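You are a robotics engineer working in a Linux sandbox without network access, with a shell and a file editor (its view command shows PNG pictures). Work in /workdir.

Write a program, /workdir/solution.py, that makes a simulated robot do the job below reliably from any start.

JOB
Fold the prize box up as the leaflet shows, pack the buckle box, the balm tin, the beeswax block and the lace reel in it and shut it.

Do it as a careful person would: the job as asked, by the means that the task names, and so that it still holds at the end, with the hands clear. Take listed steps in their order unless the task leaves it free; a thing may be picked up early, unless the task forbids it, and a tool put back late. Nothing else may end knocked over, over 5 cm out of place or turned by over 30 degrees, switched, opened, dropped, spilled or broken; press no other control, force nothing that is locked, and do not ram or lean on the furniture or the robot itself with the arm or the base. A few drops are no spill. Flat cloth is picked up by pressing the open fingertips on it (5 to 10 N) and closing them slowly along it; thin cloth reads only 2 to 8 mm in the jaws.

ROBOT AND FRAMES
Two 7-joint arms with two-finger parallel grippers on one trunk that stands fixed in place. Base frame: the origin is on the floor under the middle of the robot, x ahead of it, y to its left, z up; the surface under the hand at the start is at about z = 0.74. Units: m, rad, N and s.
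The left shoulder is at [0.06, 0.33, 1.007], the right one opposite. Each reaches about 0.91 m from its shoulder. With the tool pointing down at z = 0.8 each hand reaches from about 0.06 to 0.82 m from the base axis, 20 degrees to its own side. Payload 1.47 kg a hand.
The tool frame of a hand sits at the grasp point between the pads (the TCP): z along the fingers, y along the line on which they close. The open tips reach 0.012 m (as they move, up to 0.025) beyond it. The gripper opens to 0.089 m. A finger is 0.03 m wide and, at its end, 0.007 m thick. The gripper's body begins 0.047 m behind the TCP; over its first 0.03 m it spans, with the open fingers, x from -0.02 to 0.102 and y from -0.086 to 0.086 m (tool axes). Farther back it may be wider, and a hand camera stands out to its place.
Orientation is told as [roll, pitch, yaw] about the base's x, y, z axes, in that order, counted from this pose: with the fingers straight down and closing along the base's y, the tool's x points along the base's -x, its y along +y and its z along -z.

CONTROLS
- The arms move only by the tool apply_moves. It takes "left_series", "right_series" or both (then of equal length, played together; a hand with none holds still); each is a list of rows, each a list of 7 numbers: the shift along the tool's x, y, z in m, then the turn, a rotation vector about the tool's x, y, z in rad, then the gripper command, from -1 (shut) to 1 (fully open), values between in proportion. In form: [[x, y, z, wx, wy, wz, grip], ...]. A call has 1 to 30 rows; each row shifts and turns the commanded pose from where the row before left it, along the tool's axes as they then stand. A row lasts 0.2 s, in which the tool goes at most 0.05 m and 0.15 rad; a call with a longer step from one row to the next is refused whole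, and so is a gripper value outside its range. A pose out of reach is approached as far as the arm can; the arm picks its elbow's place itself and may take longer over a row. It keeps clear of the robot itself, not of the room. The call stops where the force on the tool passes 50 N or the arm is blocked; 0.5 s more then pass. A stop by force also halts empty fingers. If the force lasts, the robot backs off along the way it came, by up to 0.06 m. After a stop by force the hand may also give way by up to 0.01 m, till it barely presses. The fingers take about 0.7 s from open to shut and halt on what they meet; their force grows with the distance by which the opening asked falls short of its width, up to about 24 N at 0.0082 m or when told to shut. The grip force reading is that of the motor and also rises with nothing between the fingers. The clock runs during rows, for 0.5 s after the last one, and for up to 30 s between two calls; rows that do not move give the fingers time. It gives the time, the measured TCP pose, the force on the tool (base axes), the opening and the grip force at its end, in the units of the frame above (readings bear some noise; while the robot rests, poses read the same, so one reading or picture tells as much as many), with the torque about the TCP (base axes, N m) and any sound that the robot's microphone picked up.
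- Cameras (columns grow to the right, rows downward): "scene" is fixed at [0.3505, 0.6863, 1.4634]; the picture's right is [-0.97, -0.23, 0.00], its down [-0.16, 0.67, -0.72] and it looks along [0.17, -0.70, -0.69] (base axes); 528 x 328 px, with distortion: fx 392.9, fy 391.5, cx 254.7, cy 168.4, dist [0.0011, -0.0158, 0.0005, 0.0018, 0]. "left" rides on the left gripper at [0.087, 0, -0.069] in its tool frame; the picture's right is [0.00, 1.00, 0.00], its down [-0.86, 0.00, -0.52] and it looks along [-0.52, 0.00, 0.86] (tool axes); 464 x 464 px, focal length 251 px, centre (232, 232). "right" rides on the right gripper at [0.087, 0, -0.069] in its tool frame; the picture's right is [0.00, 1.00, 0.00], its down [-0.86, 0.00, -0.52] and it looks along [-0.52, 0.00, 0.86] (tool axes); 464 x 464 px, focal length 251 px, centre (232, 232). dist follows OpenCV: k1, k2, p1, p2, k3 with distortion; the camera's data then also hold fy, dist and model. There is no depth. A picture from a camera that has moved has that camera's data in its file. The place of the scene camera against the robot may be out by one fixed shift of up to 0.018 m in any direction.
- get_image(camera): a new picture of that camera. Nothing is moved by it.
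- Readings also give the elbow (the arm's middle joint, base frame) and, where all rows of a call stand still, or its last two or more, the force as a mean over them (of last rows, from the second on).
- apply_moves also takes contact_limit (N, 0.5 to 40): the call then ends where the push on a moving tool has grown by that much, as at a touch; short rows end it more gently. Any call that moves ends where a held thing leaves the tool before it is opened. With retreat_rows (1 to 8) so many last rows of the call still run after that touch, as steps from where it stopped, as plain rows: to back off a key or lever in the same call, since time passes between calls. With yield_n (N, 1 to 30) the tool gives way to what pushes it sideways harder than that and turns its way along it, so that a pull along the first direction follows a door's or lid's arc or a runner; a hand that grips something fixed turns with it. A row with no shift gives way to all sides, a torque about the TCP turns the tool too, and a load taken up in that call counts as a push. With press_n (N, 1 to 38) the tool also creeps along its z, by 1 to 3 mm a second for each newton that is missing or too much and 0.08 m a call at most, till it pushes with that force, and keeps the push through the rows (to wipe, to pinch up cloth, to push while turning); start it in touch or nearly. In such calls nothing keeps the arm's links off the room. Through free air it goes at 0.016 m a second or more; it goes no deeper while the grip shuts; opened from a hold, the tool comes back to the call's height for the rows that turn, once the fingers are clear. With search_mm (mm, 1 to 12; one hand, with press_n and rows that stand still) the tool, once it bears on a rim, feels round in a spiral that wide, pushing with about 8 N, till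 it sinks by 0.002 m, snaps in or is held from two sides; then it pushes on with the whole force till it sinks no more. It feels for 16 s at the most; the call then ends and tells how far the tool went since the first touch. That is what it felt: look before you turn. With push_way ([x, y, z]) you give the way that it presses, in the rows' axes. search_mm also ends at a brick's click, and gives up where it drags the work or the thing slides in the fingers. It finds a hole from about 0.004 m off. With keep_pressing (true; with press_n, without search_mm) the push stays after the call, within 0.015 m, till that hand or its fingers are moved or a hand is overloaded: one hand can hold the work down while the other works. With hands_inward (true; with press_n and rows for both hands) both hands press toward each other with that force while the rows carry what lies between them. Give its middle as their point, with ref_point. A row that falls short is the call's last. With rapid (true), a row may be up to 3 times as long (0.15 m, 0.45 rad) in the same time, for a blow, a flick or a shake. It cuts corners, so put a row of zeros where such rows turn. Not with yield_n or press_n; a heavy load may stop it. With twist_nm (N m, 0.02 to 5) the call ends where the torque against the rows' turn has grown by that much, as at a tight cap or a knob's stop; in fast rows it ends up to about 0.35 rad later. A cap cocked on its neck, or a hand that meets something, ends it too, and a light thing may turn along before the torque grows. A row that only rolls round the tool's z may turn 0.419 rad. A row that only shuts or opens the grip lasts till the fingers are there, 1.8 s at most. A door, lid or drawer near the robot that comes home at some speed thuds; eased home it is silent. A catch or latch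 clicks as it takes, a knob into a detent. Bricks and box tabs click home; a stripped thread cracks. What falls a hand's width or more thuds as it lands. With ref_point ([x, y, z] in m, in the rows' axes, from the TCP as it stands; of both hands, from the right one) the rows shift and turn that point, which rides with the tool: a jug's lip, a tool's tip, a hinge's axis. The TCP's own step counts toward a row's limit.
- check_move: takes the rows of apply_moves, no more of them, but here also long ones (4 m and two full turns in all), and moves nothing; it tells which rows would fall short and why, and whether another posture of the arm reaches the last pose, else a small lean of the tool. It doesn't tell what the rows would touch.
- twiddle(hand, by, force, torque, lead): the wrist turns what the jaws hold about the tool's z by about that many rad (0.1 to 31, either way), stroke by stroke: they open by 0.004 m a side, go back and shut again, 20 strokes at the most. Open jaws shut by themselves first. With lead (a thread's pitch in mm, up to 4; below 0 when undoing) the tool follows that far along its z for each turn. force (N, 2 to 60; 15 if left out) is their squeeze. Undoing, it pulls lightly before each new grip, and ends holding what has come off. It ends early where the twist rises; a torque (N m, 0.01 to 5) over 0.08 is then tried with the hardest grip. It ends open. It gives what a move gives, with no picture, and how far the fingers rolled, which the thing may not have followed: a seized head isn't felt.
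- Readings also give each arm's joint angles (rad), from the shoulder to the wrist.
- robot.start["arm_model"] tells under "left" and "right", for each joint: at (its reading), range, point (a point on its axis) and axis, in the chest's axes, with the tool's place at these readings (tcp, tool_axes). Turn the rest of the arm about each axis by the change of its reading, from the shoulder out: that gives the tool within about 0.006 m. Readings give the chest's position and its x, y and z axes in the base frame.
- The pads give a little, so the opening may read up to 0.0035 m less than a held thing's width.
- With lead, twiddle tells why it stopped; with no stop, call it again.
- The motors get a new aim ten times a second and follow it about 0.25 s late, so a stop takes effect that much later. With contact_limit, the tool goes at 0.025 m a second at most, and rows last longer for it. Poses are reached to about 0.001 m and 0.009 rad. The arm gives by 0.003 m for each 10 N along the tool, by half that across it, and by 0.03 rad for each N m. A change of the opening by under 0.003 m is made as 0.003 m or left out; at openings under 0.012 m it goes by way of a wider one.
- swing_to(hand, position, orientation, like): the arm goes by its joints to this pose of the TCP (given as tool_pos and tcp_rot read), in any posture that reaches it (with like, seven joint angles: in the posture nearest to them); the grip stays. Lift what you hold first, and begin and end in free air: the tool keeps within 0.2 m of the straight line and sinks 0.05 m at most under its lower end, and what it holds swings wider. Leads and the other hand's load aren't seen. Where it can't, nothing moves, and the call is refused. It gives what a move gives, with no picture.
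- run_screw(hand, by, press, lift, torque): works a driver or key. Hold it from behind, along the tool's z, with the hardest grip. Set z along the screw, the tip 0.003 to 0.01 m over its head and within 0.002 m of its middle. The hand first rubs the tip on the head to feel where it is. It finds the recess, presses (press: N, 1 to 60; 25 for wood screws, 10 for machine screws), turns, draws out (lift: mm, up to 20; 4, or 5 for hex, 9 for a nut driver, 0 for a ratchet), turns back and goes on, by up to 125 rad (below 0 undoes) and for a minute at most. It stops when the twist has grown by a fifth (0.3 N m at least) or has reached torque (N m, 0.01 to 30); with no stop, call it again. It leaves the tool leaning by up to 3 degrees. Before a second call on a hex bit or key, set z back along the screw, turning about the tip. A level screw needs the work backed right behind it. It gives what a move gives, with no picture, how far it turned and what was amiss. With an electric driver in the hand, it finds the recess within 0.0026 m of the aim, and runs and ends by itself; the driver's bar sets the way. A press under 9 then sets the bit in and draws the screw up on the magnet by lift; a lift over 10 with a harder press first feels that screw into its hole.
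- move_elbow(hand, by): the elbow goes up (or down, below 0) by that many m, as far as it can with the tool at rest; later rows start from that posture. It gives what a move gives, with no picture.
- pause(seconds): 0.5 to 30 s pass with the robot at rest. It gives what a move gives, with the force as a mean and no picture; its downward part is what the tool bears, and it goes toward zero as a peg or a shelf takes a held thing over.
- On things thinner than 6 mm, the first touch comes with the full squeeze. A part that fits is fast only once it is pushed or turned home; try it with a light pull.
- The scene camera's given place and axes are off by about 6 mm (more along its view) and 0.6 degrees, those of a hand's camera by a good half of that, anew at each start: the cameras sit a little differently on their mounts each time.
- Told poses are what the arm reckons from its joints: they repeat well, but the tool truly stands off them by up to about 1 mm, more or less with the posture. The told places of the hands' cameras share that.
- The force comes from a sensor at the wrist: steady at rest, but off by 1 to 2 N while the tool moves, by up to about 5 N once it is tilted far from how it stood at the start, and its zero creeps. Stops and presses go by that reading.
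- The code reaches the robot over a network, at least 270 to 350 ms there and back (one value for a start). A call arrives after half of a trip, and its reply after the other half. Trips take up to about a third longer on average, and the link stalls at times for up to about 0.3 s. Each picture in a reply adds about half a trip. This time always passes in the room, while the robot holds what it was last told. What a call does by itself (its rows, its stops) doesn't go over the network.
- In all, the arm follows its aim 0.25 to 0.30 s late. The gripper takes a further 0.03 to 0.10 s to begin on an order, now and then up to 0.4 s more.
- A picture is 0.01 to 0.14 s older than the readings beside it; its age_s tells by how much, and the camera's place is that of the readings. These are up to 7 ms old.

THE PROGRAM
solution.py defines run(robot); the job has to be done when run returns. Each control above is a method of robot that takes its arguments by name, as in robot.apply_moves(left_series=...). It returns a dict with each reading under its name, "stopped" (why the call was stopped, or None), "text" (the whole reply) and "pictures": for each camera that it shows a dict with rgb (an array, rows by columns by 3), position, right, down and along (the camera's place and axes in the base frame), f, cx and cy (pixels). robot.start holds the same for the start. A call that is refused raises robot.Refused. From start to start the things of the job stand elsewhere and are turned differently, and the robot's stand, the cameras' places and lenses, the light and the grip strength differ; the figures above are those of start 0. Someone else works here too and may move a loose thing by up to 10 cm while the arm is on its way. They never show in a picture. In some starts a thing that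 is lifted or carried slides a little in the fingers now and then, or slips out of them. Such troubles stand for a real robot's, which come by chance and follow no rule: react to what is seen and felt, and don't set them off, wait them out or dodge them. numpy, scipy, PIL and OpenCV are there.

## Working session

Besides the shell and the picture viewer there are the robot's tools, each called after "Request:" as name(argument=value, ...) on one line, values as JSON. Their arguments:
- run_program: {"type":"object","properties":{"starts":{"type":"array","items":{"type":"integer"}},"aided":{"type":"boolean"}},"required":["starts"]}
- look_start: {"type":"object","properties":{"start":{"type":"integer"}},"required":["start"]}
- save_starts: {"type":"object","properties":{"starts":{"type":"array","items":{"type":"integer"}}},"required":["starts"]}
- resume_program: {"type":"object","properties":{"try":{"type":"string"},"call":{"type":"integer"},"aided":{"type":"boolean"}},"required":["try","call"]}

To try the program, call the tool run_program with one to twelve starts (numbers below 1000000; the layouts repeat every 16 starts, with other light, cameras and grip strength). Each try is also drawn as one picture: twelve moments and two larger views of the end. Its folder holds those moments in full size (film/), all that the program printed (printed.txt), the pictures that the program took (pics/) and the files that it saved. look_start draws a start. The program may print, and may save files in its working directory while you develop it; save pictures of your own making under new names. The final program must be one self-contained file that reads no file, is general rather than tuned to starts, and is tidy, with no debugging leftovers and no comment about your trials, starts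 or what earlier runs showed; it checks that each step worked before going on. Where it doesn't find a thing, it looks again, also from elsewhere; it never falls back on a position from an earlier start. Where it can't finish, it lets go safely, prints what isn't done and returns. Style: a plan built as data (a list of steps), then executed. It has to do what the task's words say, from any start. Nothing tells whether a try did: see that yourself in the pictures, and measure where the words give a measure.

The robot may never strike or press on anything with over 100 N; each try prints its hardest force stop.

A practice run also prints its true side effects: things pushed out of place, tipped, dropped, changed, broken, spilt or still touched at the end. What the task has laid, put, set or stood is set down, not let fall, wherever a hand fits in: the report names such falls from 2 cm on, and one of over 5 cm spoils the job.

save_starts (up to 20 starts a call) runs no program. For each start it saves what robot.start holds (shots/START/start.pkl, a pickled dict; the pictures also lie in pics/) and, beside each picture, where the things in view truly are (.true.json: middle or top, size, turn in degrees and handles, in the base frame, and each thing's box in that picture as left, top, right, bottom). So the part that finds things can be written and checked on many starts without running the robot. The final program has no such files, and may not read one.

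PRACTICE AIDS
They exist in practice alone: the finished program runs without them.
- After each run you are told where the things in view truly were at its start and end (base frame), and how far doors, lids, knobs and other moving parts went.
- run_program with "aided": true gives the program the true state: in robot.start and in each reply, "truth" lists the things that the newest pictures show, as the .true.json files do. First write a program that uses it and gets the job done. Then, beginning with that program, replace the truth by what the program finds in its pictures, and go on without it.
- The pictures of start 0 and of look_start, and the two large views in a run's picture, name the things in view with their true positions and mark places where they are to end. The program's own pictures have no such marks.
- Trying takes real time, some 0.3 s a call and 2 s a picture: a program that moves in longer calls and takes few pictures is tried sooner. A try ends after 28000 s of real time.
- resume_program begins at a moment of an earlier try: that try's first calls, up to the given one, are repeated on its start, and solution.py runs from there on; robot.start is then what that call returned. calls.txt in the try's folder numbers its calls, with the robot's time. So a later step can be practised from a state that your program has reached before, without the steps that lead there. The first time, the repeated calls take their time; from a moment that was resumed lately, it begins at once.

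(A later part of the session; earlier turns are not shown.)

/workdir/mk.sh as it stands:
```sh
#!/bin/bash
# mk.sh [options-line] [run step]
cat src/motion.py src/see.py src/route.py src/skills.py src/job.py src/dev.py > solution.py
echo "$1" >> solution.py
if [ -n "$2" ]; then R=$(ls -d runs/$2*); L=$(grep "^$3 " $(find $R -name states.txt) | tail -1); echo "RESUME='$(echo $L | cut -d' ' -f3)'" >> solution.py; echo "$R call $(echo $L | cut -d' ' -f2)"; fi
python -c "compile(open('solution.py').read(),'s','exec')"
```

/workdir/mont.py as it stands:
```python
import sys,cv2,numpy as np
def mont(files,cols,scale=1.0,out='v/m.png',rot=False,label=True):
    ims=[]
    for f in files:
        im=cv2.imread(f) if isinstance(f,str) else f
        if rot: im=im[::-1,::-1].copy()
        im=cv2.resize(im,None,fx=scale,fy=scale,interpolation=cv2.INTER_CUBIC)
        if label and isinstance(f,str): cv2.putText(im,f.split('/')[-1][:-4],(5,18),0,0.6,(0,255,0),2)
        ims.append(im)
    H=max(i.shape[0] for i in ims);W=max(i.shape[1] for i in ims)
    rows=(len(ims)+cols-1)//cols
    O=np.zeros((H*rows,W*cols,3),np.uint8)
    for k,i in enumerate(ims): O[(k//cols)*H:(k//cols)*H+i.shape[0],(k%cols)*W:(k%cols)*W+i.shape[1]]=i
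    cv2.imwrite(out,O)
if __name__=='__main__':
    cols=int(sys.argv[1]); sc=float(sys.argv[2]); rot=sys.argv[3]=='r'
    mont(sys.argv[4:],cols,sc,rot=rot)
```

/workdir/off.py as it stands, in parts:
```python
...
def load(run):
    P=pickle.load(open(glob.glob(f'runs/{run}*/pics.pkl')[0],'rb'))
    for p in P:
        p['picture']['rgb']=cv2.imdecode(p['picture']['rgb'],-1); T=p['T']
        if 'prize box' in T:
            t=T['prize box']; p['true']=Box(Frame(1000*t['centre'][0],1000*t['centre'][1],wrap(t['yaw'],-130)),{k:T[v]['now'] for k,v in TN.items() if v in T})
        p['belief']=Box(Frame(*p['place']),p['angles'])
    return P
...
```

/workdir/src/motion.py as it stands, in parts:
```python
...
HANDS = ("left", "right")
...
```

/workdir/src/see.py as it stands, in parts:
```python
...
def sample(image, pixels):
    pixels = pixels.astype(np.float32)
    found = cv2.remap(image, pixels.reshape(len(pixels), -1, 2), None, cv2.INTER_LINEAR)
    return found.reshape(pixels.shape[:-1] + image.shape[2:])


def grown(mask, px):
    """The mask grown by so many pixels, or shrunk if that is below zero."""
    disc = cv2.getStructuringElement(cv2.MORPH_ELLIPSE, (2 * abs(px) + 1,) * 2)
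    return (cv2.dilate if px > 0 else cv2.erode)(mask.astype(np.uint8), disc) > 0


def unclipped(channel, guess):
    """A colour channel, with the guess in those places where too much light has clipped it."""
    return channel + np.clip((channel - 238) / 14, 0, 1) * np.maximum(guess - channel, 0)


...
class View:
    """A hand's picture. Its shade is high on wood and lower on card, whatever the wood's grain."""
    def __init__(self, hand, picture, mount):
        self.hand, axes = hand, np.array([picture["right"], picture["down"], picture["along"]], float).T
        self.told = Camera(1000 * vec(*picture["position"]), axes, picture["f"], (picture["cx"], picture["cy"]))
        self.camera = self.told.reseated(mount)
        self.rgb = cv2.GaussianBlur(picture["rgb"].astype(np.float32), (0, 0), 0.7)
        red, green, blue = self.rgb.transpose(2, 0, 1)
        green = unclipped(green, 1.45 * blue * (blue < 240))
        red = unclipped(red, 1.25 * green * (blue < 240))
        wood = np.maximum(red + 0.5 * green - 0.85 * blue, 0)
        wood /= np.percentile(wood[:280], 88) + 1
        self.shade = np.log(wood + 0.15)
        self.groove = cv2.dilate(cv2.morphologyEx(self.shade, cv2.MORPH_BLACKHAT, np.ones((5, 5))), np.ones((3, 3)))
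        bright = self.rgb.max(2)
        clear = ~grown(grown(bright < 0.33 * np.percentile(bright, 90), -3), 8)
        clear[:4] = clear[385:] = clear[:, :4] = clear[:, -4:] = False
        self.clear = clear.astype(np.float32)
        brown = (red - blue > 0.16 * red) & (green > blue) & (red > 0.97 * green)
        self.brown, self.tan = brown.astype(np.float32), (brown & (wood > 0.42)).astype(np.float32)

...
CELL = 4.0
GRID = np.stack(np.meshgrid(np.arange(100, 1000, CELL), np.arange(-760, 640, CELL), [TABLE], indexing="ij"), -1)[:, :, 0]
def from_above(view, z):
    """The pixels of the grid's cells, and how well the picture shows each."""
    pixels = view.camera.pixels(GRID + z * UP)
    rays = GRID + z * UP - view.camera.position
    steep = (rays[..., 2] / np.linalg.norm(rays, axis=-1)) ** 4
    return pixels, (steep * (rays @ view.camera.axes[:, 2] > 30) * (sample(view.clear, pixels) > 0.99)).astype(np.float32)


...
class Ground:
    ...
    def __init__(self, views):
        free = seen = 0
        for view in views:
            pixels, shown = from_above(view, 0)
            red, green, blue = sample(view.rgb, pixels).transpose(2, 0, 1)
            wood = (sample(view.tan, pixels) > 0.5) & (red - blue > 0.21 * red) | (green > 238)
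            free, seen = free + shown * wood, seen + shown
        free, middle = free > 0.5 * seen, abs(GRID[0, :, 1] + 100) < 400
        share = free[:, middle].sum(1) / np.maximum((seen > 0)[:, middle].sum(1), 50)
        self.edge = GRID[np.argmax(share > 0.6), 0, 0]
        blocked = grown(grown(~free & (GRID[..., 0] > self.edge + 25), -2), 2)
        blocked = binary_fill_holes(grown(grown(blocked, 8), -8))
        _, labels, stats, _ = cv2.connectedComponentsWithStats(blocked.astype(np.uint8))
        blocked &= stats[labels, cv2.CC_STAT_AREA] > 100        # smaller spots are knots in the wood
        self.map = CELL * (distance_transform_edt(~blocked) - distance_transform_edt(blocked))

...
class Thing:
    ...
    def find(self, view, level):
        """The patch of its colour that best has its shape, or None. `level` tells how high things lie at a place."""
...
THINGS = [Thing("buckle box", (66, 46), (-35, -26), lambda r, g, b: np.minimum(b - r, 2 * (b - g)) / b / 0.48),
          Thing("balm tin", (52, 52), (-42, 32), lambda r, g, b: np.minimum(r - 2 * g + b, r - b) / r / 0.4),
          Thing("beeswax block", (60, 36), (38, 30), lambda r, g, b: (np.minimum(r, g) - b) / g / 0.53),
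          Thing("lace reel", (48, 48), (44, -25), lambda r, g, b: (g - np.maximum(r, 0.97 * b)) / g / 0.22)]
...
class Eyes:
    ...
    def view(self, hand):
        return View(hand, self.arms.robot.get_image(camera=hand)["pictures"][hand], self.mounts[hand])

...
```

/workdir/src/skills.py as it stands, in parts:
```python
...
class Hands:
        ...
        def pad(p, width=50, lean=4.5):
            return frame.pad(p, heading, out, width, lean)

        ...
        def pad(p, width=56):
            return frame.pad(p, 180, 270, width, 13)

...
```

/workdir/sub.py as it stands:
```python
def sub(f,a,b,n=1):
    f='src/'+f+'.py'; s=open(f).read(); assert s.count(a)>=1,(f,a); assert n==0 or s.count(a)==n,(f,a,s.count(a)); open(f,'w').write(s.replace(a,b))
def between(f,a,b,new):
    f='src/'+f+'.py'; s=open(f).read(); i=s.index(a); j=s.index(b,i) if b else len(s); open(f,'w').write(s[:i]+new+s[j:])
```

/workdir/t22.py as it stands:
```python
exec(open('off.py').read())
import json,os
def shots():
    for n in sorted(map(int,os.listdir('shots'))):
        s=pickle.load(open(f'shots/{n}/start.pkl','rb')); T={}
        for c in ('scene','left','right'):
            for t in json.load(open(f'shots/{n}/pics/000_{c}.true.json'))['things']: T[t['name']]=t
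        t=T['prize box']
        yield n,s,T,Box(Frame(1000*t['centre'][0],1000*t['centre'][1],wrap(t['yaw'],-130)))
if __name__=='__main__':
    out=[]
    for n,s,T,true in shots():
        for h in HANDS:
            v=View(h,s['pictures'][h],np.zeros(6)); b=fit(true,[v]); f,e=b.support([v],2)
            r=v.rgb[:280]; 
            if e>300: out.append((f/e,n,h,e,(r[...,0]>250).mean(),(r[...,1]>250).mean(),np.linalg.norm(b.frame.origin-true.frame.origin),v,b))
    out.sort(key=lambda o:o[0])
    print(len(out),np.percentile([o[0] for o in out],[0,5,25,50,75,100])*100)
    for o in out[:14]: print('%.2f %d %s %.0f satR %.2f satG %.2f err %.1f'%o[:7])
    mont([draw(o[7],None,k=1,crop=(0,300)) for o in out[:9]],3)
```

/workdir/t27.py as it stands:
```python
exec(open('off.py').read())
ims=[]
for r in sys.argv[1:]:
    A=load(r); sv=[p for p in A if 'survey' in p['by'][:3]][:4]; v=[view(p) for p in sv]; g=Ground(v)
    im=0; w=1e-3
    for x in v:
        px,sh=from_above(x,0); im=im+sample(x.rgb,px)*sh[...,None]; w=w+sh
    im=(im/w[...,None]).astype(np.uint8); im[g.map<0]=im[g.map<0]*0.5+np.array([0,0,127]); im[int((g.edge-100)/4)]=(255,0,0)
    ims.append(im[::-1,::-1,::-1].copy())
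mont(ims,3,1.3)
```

View /workdir/v/m.png

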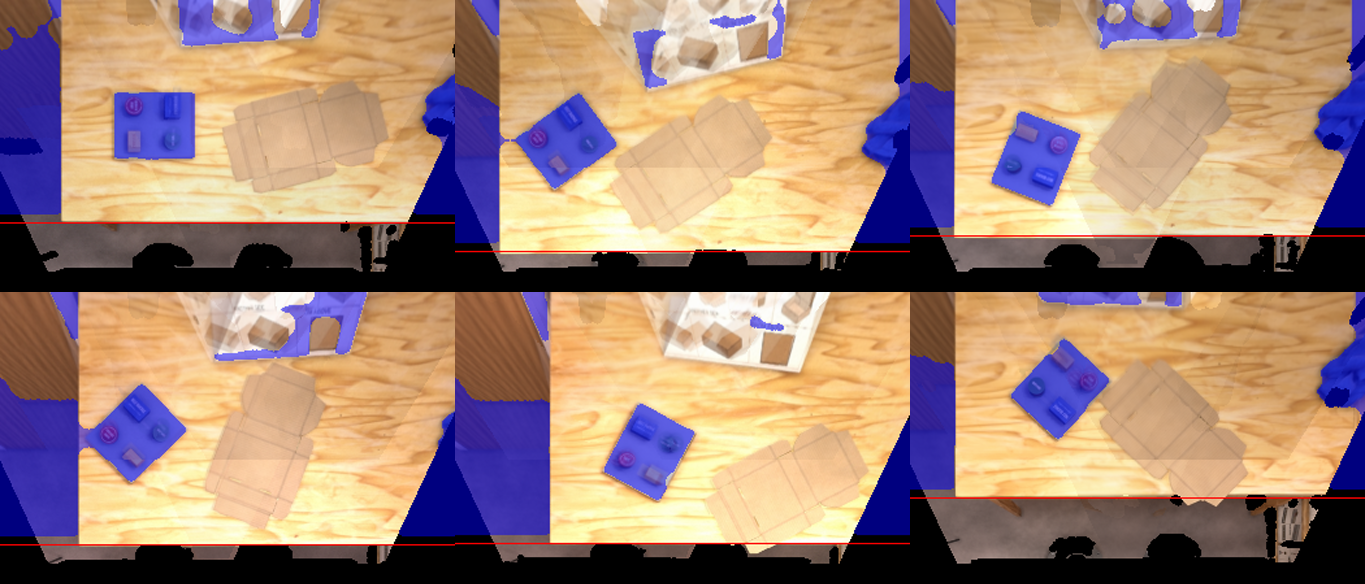

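```bash
cd /workdir && cat > ed.py <<'EOF'
from sub import *
sub('see','''(red - blue > 0.21 * red) | (green > 238)''','''((red - blue > 0.21 * red) | (green > 248) & (blue < 222))''')
sub('see','''(blue < 240)''','''(blue < 225)''',2)
sub('see','''            wood = (sample(view.tan, pixels) > 0.5) & ((red''','''            wood = (sample(view.tan, pixels) > 0.5) & ((red''')
EOF
python ed.py; grep -n "green > 248" src/see.py; sed -i 's/mont(ims,3,1.3)/mont(ims,4,1.0)/' t27.py; python t27.py $(ls runs | grep -E "^05[89]")
```

```text
304:            wood = (sample(view.tan, pixels) > 0.5) & ((red - blue > 0.21 * red) | (green > 248) & (blue < 222))
```

View /workdir/v/m.png

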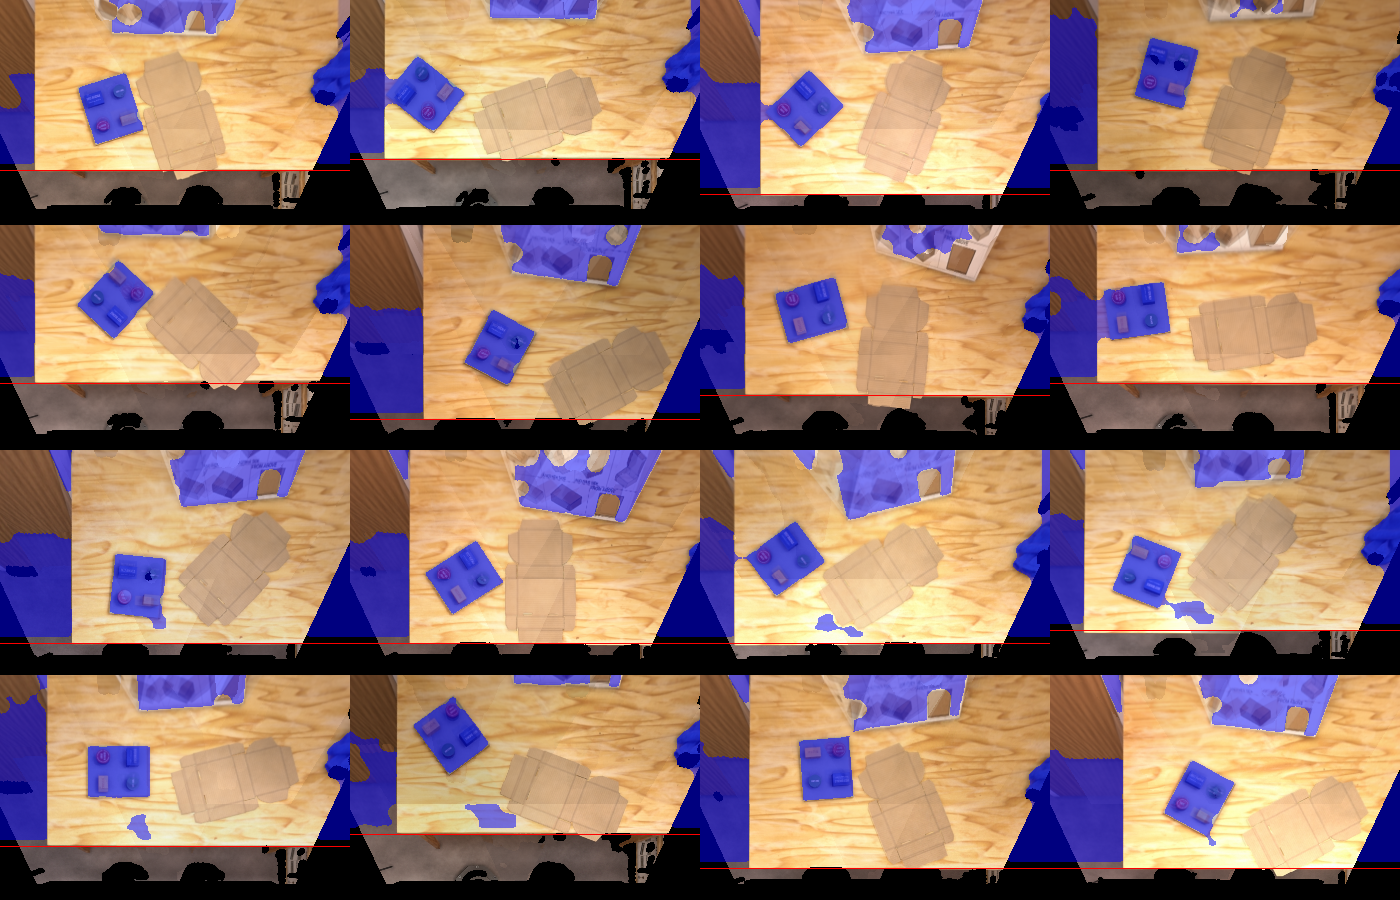

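```bash
cd /workdir && cat > ed.py <<'EOF'
from sub import *
between('see','''        free = seen = 0
''','''        self.map = CELL''','''        votes = 0
        for view in views:
            pixels, shown = from_above(view, 0)
            red, green, blue = sample(view.rgb, pixels).transpose(2, 0, 1)
            wood = (sample(view.tan, pixels) > 0.5) & (red - blue > 0.21 * red)
            votes = votes + shown * np.array([wood, ~wood & (green > 238), np.ones_like(wood)])
        wood, white, seen = votes
        free, middle = wood + white > 0.5 * seen, abs(GRID[0, :, 1] + 100) < 400
        share = free[:, middle].sum(1) / np.maximum((seen > 0)[:, middle].sum(1), 50)
        self.edge = GRID[np.argmax(share > 0.6), 0, 0]
        blocked = ~free | patches(free & (wood < 0.5 * seen), 900)          # smaller white patches are glare
        blocked = grown(grown(blocked & (GRID[..., 0] > self.edge + 25), -2), 2)
        blocked = patches(binary_fill_holes(grown(grown(blocked, 8), -8)), 100)         # and smaller dark ones knots
''')
sub('see','''def unclipped(''','''def patches(mask, least):
    """The connected parts of the mask that have more than so many pixels."""
    _, labels, stats, _ = cv2.connectedComponentsWithStats(mask.astype(np.uint8))
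    return mask & (stats[labels, cv2.CC_STAT_AREA] > least)


def unclipped(''')
EOF
python ed.py; python t27.py $(ls runs | grep -E "^05[89]")
```

```text
(no output)
```

View /workdir/v/m.png

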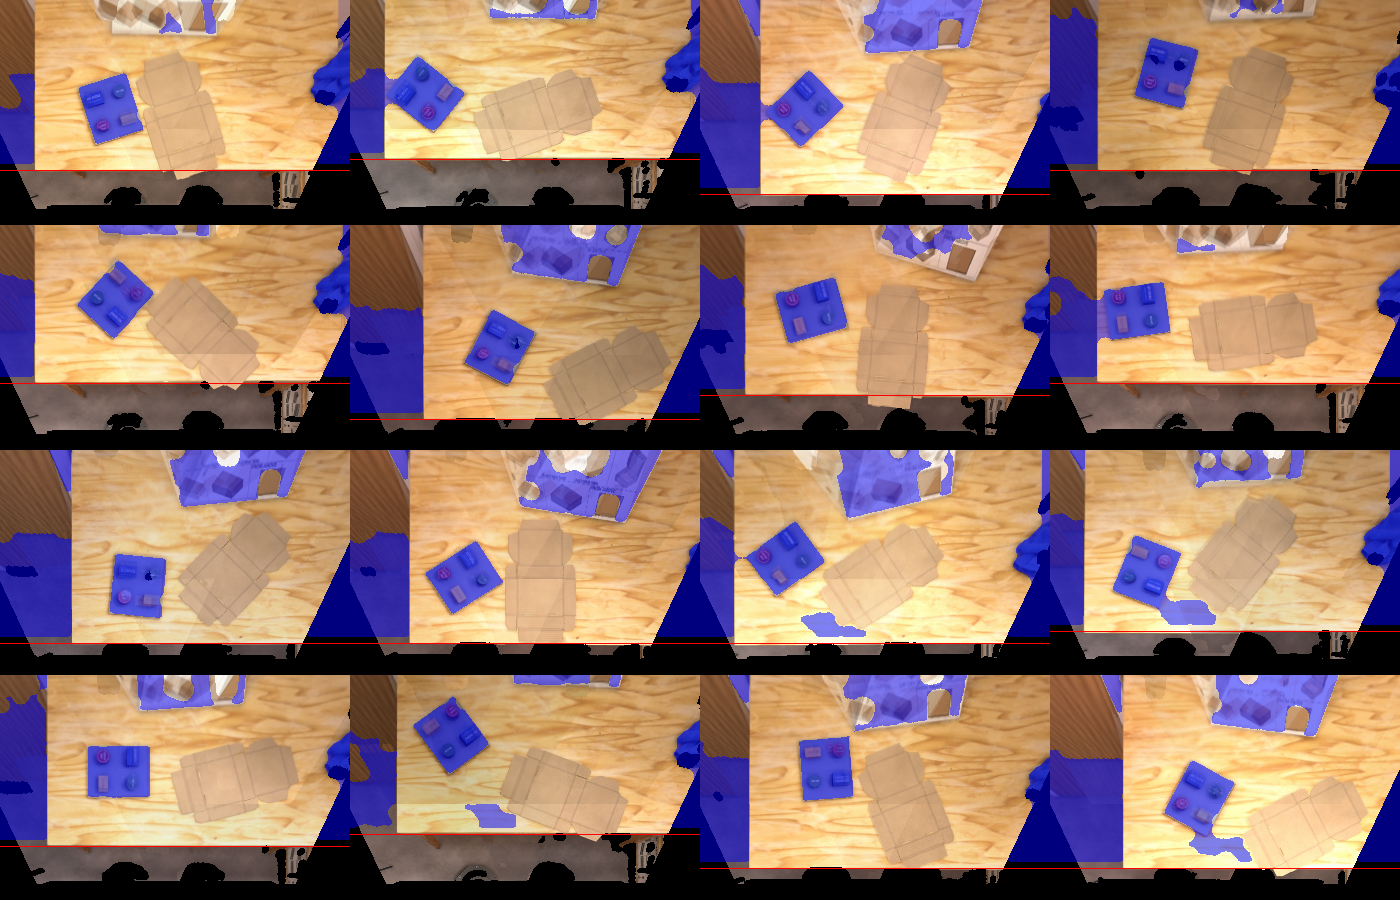

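```bash
cd /workdir && cat > ed.py <<'EOF'
from sub import *
between('see','''        blocked = ~free | patches''','''        self.map = CELL''','''        beyond = GRID[..., 0] - self.edge       # near the edge the dark floor makes pictures too bright: white is glare
        blocked = grown(grown(~free & (beyond > 25) | (wood < 0.5 * seen) & (beyond > 340), -2), 2)
        blocked = binary_fill_holes(grown(grown(blocked, 8), -8))
        _, labels, stats, _ = cv2.connectedComponentsWithStats(blocked.astype(np.uint8))
        blocked &= stats[labels, cv2.CC_STAT_AREA] > 100        # smaller spots are knots in the wood
''')
between('see','def patches(','def unclipped(','')
EOF
python ed.py; python t27.py $(ls runs | grep -E "^05[89]"); cat > t28.py <<'EOF'
__name__='x'
exec(open('t22.py').read())
miss=[];tot=0;false=[]
for n,s,T,true in shots():
    for h in HANDS:
        v=View(h,s['pictures'][h],np.zeros(6))
        for th in THINGS:
            if th.name not in T: continue
            c=1000*np.array(T[th.name]['centre']); px=v.camera.pixels(c); seen=th.find(v,lambda p:12)
            if seen and np.linalg.norm(seen.place[:2]-c[:2])>15: false.append((n,h,th.name,round(seen.miss,1)))
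            if 35<px[0]<430 and 30<px[1]<255:
                tot+=1
                if not seen: miss.append((n,h,th.name,px.round(),v.rgb[int(px[1]),int(px[0])-8].round(),v))
print(tot,len(miss)); print(false)
for m in miss: print(m[:5])
if miss: mont([cv2.resize(np.pad(m[5].rgb.astype(np.uint8),((60,60),(60,60),(0,0)))[int(m[3][1]):int(m[3][1])+120,int(m[3][0]):int(m[3][0])+120,::-1],None,fx=2,fy=2) for m in miss[:20]],5,out='v/n.png')
EOF
python t28.py
```

```text
230 4
[(1055, 'right', 'buckle box', np.float64(2.0)), (1056, 'right', 'balm tin', np.float64(1.8))]
(1000, 'right', 'lace reel', array([416., 245.]), array([70., 41., 22.], dtype=float32))
(1020, 'right', 'lace reel', array([396., 251.]), array([55., 84., 54.], dtype=float32))
(1027, 'right', 'lace reel', array([424., 248.]), array([ 68., 100.,  65.], dtype=float32))
(1043, 'right', 'lace reel', array([428., 248.]), array([64., 99., 63.], dtype=float32))
```

View /workdir/v/m.png

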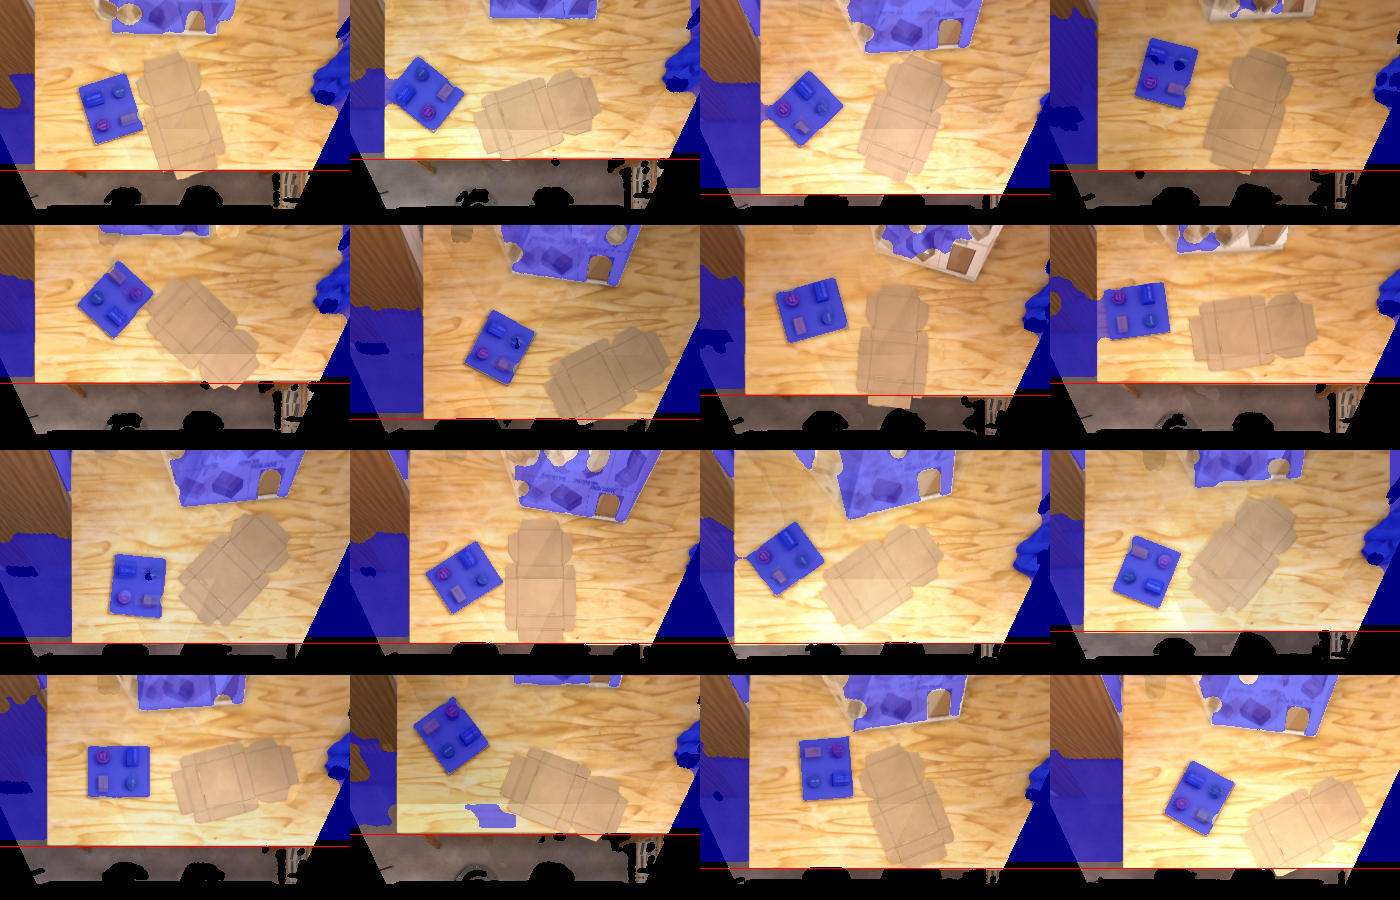

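```bash
cd /workdir && cat > t29.py <<'EOF'
exec(open('off.py').read())
A=load('059_start41'); sv=[p for p in A if 'survey' in p['by'][:3]][:4]; v=[view(p) for p in sv]
for pt in ((440,70),(420,40),(460,120)):
    i,j=int((pt[0]-100)/4),int((pt[1]+760)/4)
    for x in v:
        px,sh=from_above(x,0); print(pt,px[i,j].round(),'%.2f'%sh[i,j],sample(x.rgb,px)[i,j].round(),sample(x.tan,px)[i,j],sample(x.brown,px)[i,j])
EOF
python t29.py
```

```text
(440, 70) [151. 205.] 0.55 [223. 223. 201.] 0.0 0.0
(440, 70) [412. 205.] 0.29 [251. 216. 160.] 1.0 1.0
(440, 70) [ 93. -53.] 0.00 [0. 0. 0.] 0.0 0.0
(440, 70) [544. -50.] 0.00 [0. 0. 0.] 0.0 0.0
(420, 40) [134. 195.] 0.55 [221. 217. 174.] 1.0 1.0
(420, 40) [400. 194.] 0.34 [243. 191. 132.] 1.0 1.0
(420, 40) [ 57. -83.] 0.00 [0. 0. 0.] 0.0 0.0
(420, 40) [533. -80.] 0.00 [0. 0. 0.] 0.0 0.0
(460, 120) [181. 215.] 0.57 [224. 219. 180.] 1.0 1.0
(460, 120) [436. 214.] 0.22 [252. 208. 143.] 1.0 1.0
(460, 120) [148. -25.] 0.00 [0. 0. 0.] 0.0 0.0
(460, 120) [576. -22.] 0.00 [0. 0. 0.] 0.0 0.0
```

```bash
cd /workdir && cat > t30.py <<'EOF'
__name__='x'
exec(open('t22.py').read())
out=[]
def add(tag,rgb):
    r=cv2.GaussianBlur(rgb.astype(np.float32),(0,0),0.7)[:300].reshape(-1,3); top=np.percentile(r,99.7,axis=0); out.append((tag,top,(r>top-6).mean(0)*100))
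for n,s,T,true in shots():
    for h in HANDS: add(f'{n}{h[0]}',s['pictures'][h]['rgb'])
for d in sorted(glob.glob('runs/05[89]*')):
    for i,p in enumerate(load(d[5:])[:2]): add(f'{d[5:]}/{i}',p['picture']['rgb'])
print(len(out),np.percentile([o[1][0] for o in out],[0,5,10,25,50,75,100]))
for o in sorted(out,key=lambda o:o[1][0]):
    if o[2][0]>8 and o[1][0]<252: print(*o)
EOF
python t30.py
```

```text
184 [189.7 218.4 225.9 240.2 253.9 255.  255. ]
1034l [205.  188.8 146.2] [11.   1.7  0.9]
1056r [217.5 181.8 136.5] [10.2  2.4  1. ]
4l [221.2 212.6 179.7] [20.6  1.8  0.8]
1039l [223.2 221.  206.9] [36.6  4.6  1. ]
1055l [225.8 224.3 196.8] [9.8 2.6 0.9]
1024l [227.2 220.4 190.8] [19.6  4.4  1. ]
1002l [227.5 214.2 186.1] [13.3  2.3  0.8]
1008l [230.  208.9 171.7] [13.5  2.1  0.7]
1020r [230.6 203.5 162.4] [11.5  1.5  0.8]
059_start41/0 [231.3 223.5 201.5] [9.6 7.7 1.5]
7l [234.4 210.6 165.2] [8.8 1.8 1.2]
3l [235.1 231.3 225. ] [10.1  9.2  2.7]
059_start26/1 [236.1 225.4 196.9] [18.7  1.4  0.9]
1010r [236.5 210.  170.1] [8.5 2.2 0.9]
1015l [237.3 213.7 166.9] [8.5 1.6 1.2]
0r [238.9 213.  174.6] [11.1  1.3  0.6]
3r [239.  203.5 162.9] [10.4  1.5  0.8]
059_start35/1 [239.1 234.4 205.8] [21.1  2.1  0.9]
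14l [241.1 224.1 178. ] [14.3  2.4  1.1]
1005r [243.4 227.5 183.5] [14.6  1.   0.6]
1016l [244.1 212.6 159.4] [14.2  1.5  1.2]
15l [245.1 222.1 183.7] [13.5  1.1  1.2]
1049l [245.3 233.7 188.2] [9.6 1.6 0.9]
1027r [245.8 212.6 169.1] [18.1  2.1  0.8]
9l [248.5 250.2 248.3] [8.1 7.6 2. ]
7r [249.3 229.4 187.9] [12.3  1.1  0.7]
1023l [250.6 249.2 233.4] [18.   3.3  0.6]
1050r [250.9 240.9 198.9] [24.2  1.7  0.9]
12r [251.2 244.7 200.4] [15.8  2.3  0.9]
1043l [251.7 228.2 179.4] [10.   2.1  1. ]
```

```bash
cd /workdir && cat > ed.py <<'EOF'
from sub import *
sub('see','''        red, green, blue = self.rgb.transpose(2, 0, 1)
        green = unclipped''','''        high, highest = np.percentile(self.rgb[:300, :, 0], (92, 99.7))
        if highest - high < 7:          # red piles up at this camera's white level
            self.rgb *= 255 / (highest + 1)
        red, green, blue = self.rgb.transpose(2, 0, 1)
        green = unclipped''')
EOF
python ed.py; python t22.py | head -6; python t28.py; python t27.py $(ls runs | grep -E "^05[89]"); python t26.py src 058 059
```

```text
118 [ 62.4  84.6  96.4  98.3  99.8 100. ]
0.62 1055 right 905 satR 0.18 satG 0.00 err 5.5
0.76 1047 right 790 satR 0.11 satG 0.00 err 3.8
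0.79 1059 right 804 satR 0.07 satG 0.00 err 4.5
0.81 1014 right 827 satR 0.06 satG 0.00 err 1.7
0.83 11 right 753 satR 0.12 satG 0.00 err 5.2
230 3
[(1055, 'right', 'buckle box', np.float64(2.0)), (1056, 'right', 'balm tin', np.float64(1.8))]
(1000, 'right', 'lace reel', array([416., 245.]), array([70., 41., 22.], dtype=float32))
(1027, 'right', 'lace reel', array([424., 248.]), array([ 70., 104.,  67.], dtype=float32))
(1043, 'right', 'lace reel', array([428., 248.]), array([64., 99., 63.], dtype=float32))
058_start17 survey err 2 [1819. 1835.] edge 316.0 blocked 11621 | 
058_start20 survey err 6 [1833. 1855.] edge 360.0 blocked 11302 | 18:0.18,17mm,0
058_start21 survey err 4 [1772. 1836.] edge 220.0 blocked 17471 | 
058_start29 survey err 2 [1765. 1796.] edge 316.0 blocked 12425 | 
058_start30 survey err 5 [1882. 1974.] edge 364.0 blocked 10096 | 18:0.12,30mm,0 28:0.22,44mm,0
058_start38 survey err 8 [1135. 1144.] edge 220.0 blocked 18108 | 17:0.20,15mm,0
059_start23 survey err 4 [1579. 1647.] edge 316.0 blocked 12400 | 
059_start24 survey err 4 [1875. 1947.] edge 364.0 blocked 9760 | 18:0.16,37mm,0 27:0.63,5mm,0 399:0.70,1mm,0 416:0.84,8mm,0
059_start26 survey err 3 [1497. 1503.] edge 224.0 blocked 18601 | 
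059_start27 survey err 3 [1908. 1975.] edge 224.0 blocked 17928 | 
059_start31 survey err 6 [1720. 1901.] edge 224.0 blocked 17051 | 
059_start32 survey err 3 [1747. 1996.] edge 272.0 blocked 13560 | 19:0.33,35mm,0
059_start35 survey err 6 [1905. 1912.] edge 312.0 blocked 14939 | 19:0.18,41mm,0
059_start41 survey err 5 [1807. 1947.] edge 360.0 blocked 9526 | 21:0.28,6mm,0 29:0.26,1mm,0
059_start44 survey err 6 [1844. 1907.] edge 224.0 blocked 15667 | 
059_start54 survey err 1 [1105. 1150.] edge 224.0 blocked 18846 | 
296
[[0.7  0.81 0.96 0.99 1.   1.  ]
 [0.18 0.36 1.49 2.42 2.88 7.82]
 [0.   0.01 0.21 0.45 0.58 0.7 ]
 [0.05 0.06 0.8  2.97 4.42 6.29]]
```

View /workdir/v/m.png

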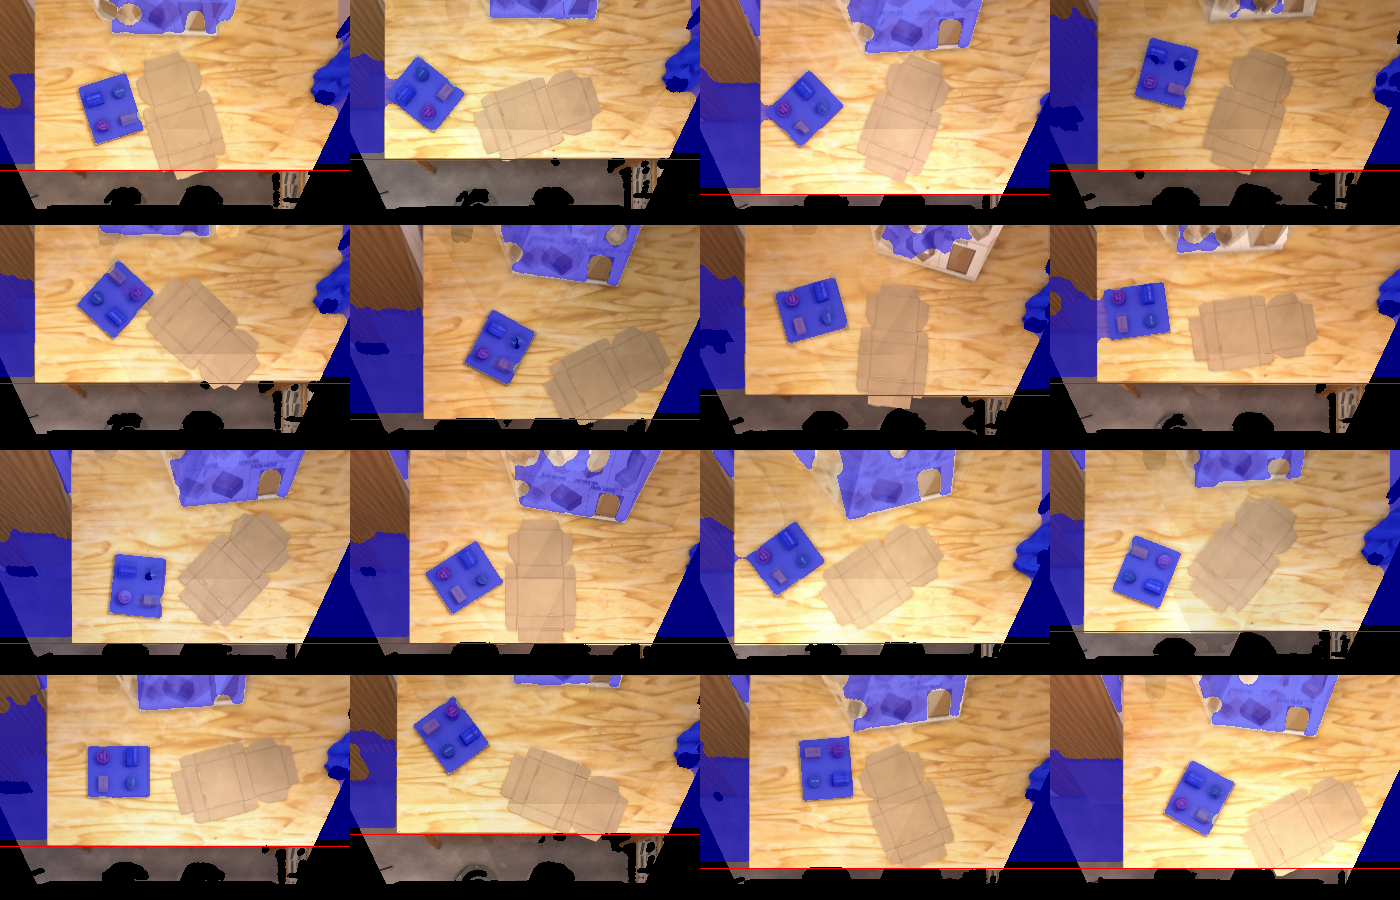

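```bash
cd /workdir && for r in 26 31; do cat runs/059_start$r/printed.txt | cut -c1-150; grep -E "felt|\[1[1-5]\]" runs/059_start$r/moves.txt | awk '/^\[11\]/,0' | cut -c1-70 | tr '\n' ';'; echo; done; cat > t31.py <<'EOF'
exec(open('off.py').read())
for r in sys.argv[1:]:
    last={}
    for p in load(r):
        for th in THINGS:
            if th.name in p['T']:
                c=np.array(p['T'][th.name]['centre'])*1000
                if th.name in last and np.linalg.norm(c-last[th.name])>4: print(r,p['n'],p['step'],p['by'][1:3],th.name,(c-last[th.name]).round())
                last[th.name]=c
EOF
python t31.py 059_start26 059_start31; bash mk.sh "UNTIL=4; KEEP=False
_l0=_load
def _load(job):
    i=_l0(job); job.hands.bent['wall top']=90; job.eyes.box=Box(Frame(473,-195,-75),{**job.eyes.box.angles,'front wall':52,'wall top':57,'inner wall':35}); job.eyes.loose+=['front wall','wall top']; return i" 059_start41 4
```

```text
   ! fold 99.0 stopped in row 3 (left hand): the held thing left the tool; the commanded pose is now the measured one
   ! fold 625.6 stopped in row 3 (left hand): the held thing left the tool; the commanded pose is now the measured one
pack the buckle box: the buckle box has been moved
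[11] pack the buckle box (call 301) q10,-14,19,131,5,62,27 q8,-21,-2,1;    felt 0.8 12.0 354.0 0.0 66.0 88.0;    felt 0.5 -42.4 16.3 0.0;    felt 0.9 12.0 353.0 0.0 66.0 88.0;    felt 0.4 0.5 0.8 0.0;[12] pack the balm tin (call 329) q31,-13,0,131,-0,62,122 q9,-51,9,157;    felt 2.7 12.0 405.0 0.0 52.0 76.0;    felt 1.7 -4.1 1.2 0.0;[13] pack the beeswax block (call 342) q47,-14,-14,131,-4,62,124 q8,-5;    felt 1.3 12.0 354.0 0.0 60.0 84.0;    felt 0.9 2.0 0.4 0.0;[14] pack the lace reel (call 356) q30,-13,1,131,0,61,121 q8,-51,10,15;    felt 1.7 12.0 405.0 0.0 48.0 72.0;    felt 3.0 -7.2 1.1 0.0;[15] shut the lid (call 369) q56,-14,-23,131,-6,63,126 q8,-51,10,158,5;
pack the lace reel: the lace reel has been moved
[11] pack the buckle box (call 272) q13,-29,1,145,0,64,14 q43,-21,-15,;    felt 1.7 12.0 306.0 0.0 66.0 88.0;    felt 0.4 2.7 0.6 0.0;[12] pack the balm tin (call 285) q37,-31,-20,144,-12,66,114 q42,-38,4;    felt 2.1 12.0 405.0 0.0 52.0 76.0;    felt 1.4 -3.0 -1.3 0.0;[13] pack the beeswax block (call 299) q20,-30,-5,145,-3,64,106 q41,-3;    felt 2.4 12.0 307.0 0.0 60.0 84.0;    felt 0.8 3.4 0.6 0.0;[14] pack the lace reel (call 313) q13,-29,1,144,1,64,103 q41,-38,5,15;    felt 1.7 12.0 405.0 0.0 48.0 72.0;    felt 0.8 57.6 -11.9 0.0;    felt 1.6 12.0 405.0 0.0 48.0 72.0;    felt 2.7 -5.8 -1.9 0.0;[15] shut the lid (call 342) q13,-29,1,144,1,64,104 q41,-38,6,150,-7,5;
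059_start26 308 pack the buckle box ['pick', 'pack'] buckle box [-45. -12.   0.]
059_start26 329 pack the buckle box ['over_box', 'look'] buckle box [ -22. -281.   -9.]
059_start26 342 pack the balm tin ['over_box', 'look'] balm tin [  50. -364.   -9.]
059_start26 356 pack the beeswax block ['over_box', 'look'] beeswax block [ -19. -262.   -9.]
059_start26 369 pack the lace reel ['over_box', 'look'] lace reel [-136. -196.   -9.]
059_start31 285 pack the buckle box ['over_box', 'look'] buckle box [-223. -315.   -9.]
059_start31 299 pack the balm tin ['over_box', 'look'] balm tin [-152. -463.   -9.]
059_start31 313 pack the beeswax block ['over_box', 'look'] beeswax block [-149. -400.   -9.]
059_start31 320 pack the lace reel ['pick', 'pack'] lace reel [34. 48.  0.]
059_start31 342 pack the lace reel ['over_box', 'look'] lace reel [-255. -307.   -9.]
runs/059_start41 call 139
```

Request:
resume_program(try="059_start41", call=186, aided=true)

```text
start 41: the program ran to its end; ended at 1031 s after 225 calls; force stops 1, the hardest at 50 N; side effects: none; picture: runs/063_start41/film.png
truly, at the start (base frame, m): prize box middle [0.541, -0.157, 0.741], turned 159.0 degrees; buckle box middle [0.742, 0.161, 0.762], turned 126.0 degrees; prize box inside top [0.541, -0.159, 0.743], turned 159.0 degrees; balm tin middle [0.831, 0.226, 0.762], turned 126.0 degrees; beeswax block middle [0.772, 0.307, 0.761], turned 126.0 degrees; lace reel middle [0.683, 0.242, 0.762], turned 126.0 degrees; prize box right side middle [0.432, -0.117, 0.741], turned to 0.0 degrees (shut 90.0, open 0.0); prize box right back ear middle [0.397, -0.211, 0.741], turned to 0.0 degrees (shut 90.0, open 0.0); prize box back wall middle [0.505, -0.252, 0.741], turned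 to -0.0 degrees (shut 90.0, open 0.0); prize box right front ear middle [0.469, -0.021, 0.741], turned to -0.0 degrees (shut 90.0, open 0.0); prize box right lid wing middle [0.372, -0.308, 0.741], turned to 0.0 degrees (shut 90.0, open 0.0); prize box front wall middle [0.577, -0.063, 0.741], turned to -0.0 degrees (shut 90.0, open 0.0); prize box lid middle [0.472, -0.342, 0.741], turned to -0.0 degrees (shut 90.0, open 0.0); prize box wall top middle [0.587, -0.037, 0.741], turned to -0.0 degrees (shut 90.0, open 0.0); prize box left side middle [0.65, -0.198, 0.741], turned to 0.0 degrees (shut 90.0, open 0.0); prize box inner wall middle [0.596, -0.011, 0.741], turned to -0.0 degrees (shut 90.0, open 0.0)
truly, at the end (base frame, m): prize box middle [0.513, -0.188, 0.742], turned -74.0 degrees; buckle box middle [0.742, 0.161, 0.762], turned 126.0 degrees; prize box inside top [0.515, -0.188, 0.743], turned -74.0 degrees; balm tin middle [0.831, 0.226, 0.762], turned 126.0 degrees; beeswax block middle [0.772, 0.307, 0.761], turned 126.0 degrees; lace reel middle [0.683, 0.242, 0.762], turned 126.0 degrees; prize box left back ear middle [0.57, -0.105, 0.766], turned to 81.7 degrees (shut 90.0, open 0.0); prize box right back ear middle [0.605, -0.23, 0.767], turned to 80.5 degrees (shut 90.0, open 0.0); prize box back wall middle [0.61, -0.161, 0.742], turned to 0.0 degrees (shut 90.0, open 0.0); prize box left side middle [0.488, -0.1, 0.766], turned to 89.6 degrees (shut 90.0, open 0.0); prize box lid middle [0.703, -0.135, 0.741], turned to -0.0 degrees (shut 90.0, open 0.0); prize box right side middle [0.538, -0.277, 0.766], turned to 88.5 degrees (shut 90.0, open 0.0); prize box left lid wing middle [0.678, -0.033, 0.742], turned to 0.1 degrees (shut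 90.0, open 0.0); prize box left front ear middle [0.421, -0.149, 0.766], turned to 81.5 degrees (shut 90.0, open 0.0); prize box right lid wing middle [0.734, -0.236, 0.742], turned to 0.0 degrees (shut 90.0, open 0.0); prize box right front ear middle [0.455, -0.27, 0.767], turned to 81.1 degrees (shut 90.0, open 0.0)
truly, parts that move: prize box right side turns from 90 (shut) to 0 (open) degrees: 0 at the start, 0 to 155.3 on the way, 88.5 at the end; prize box right back ear turns from 90 (shut) to 0 (open) degrees: 0 at the start, -60.8 to 141.8 on the way, 80.5 at the end; prize box back wall turns from 90 (shut) to 0 (open) degrees: -0 at the start, -0.1 to 0.1 on the way, 0 at the end; prize box right front ear turns from 90 (shut) to 0 (open) degrees: -0 at the start, -60.8 to 142.2 on the way, 81.1 at the end; prize box right lid wing turns from 90 (shut) to 0 (open) degrees: 0 at the start, 0 to 0 on the way, 0 at the end; prize box front wall turns from 90 (shut) to 0 (open) degrees: -0 at the start, -0 to 90.8 on the way, 13.9 at the end; prize box lid turns from 90 (shut) to 0 (open) degrees: -0 at the start, -0.1 to -0 on the way, -0 at the end; prize box wall top turns from 90 (shut) to 0 (open) degrees: -0 at the start, -1.3 to 98.1 on the way, 56 at the end
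roll the front over and lock its tabs: not done yet
roll the front over and lock its tabs: not done yet
roll the front over and lock its tabs: not done yet
roll the front over and lock its tabs: not done yet
roll the front over and lock its tabs: not done yet
roll the front over and lock its tabs: not done yet
Not done: roll the front over and lock its tabs; raise the back wall; lay the lid back; fold up the right wing; fold up the left wing; fold up the flap; raise the lid; pack the buckle box; pack the balm tin; pack the beeswax block; pack the lace reel; shut the lid
```

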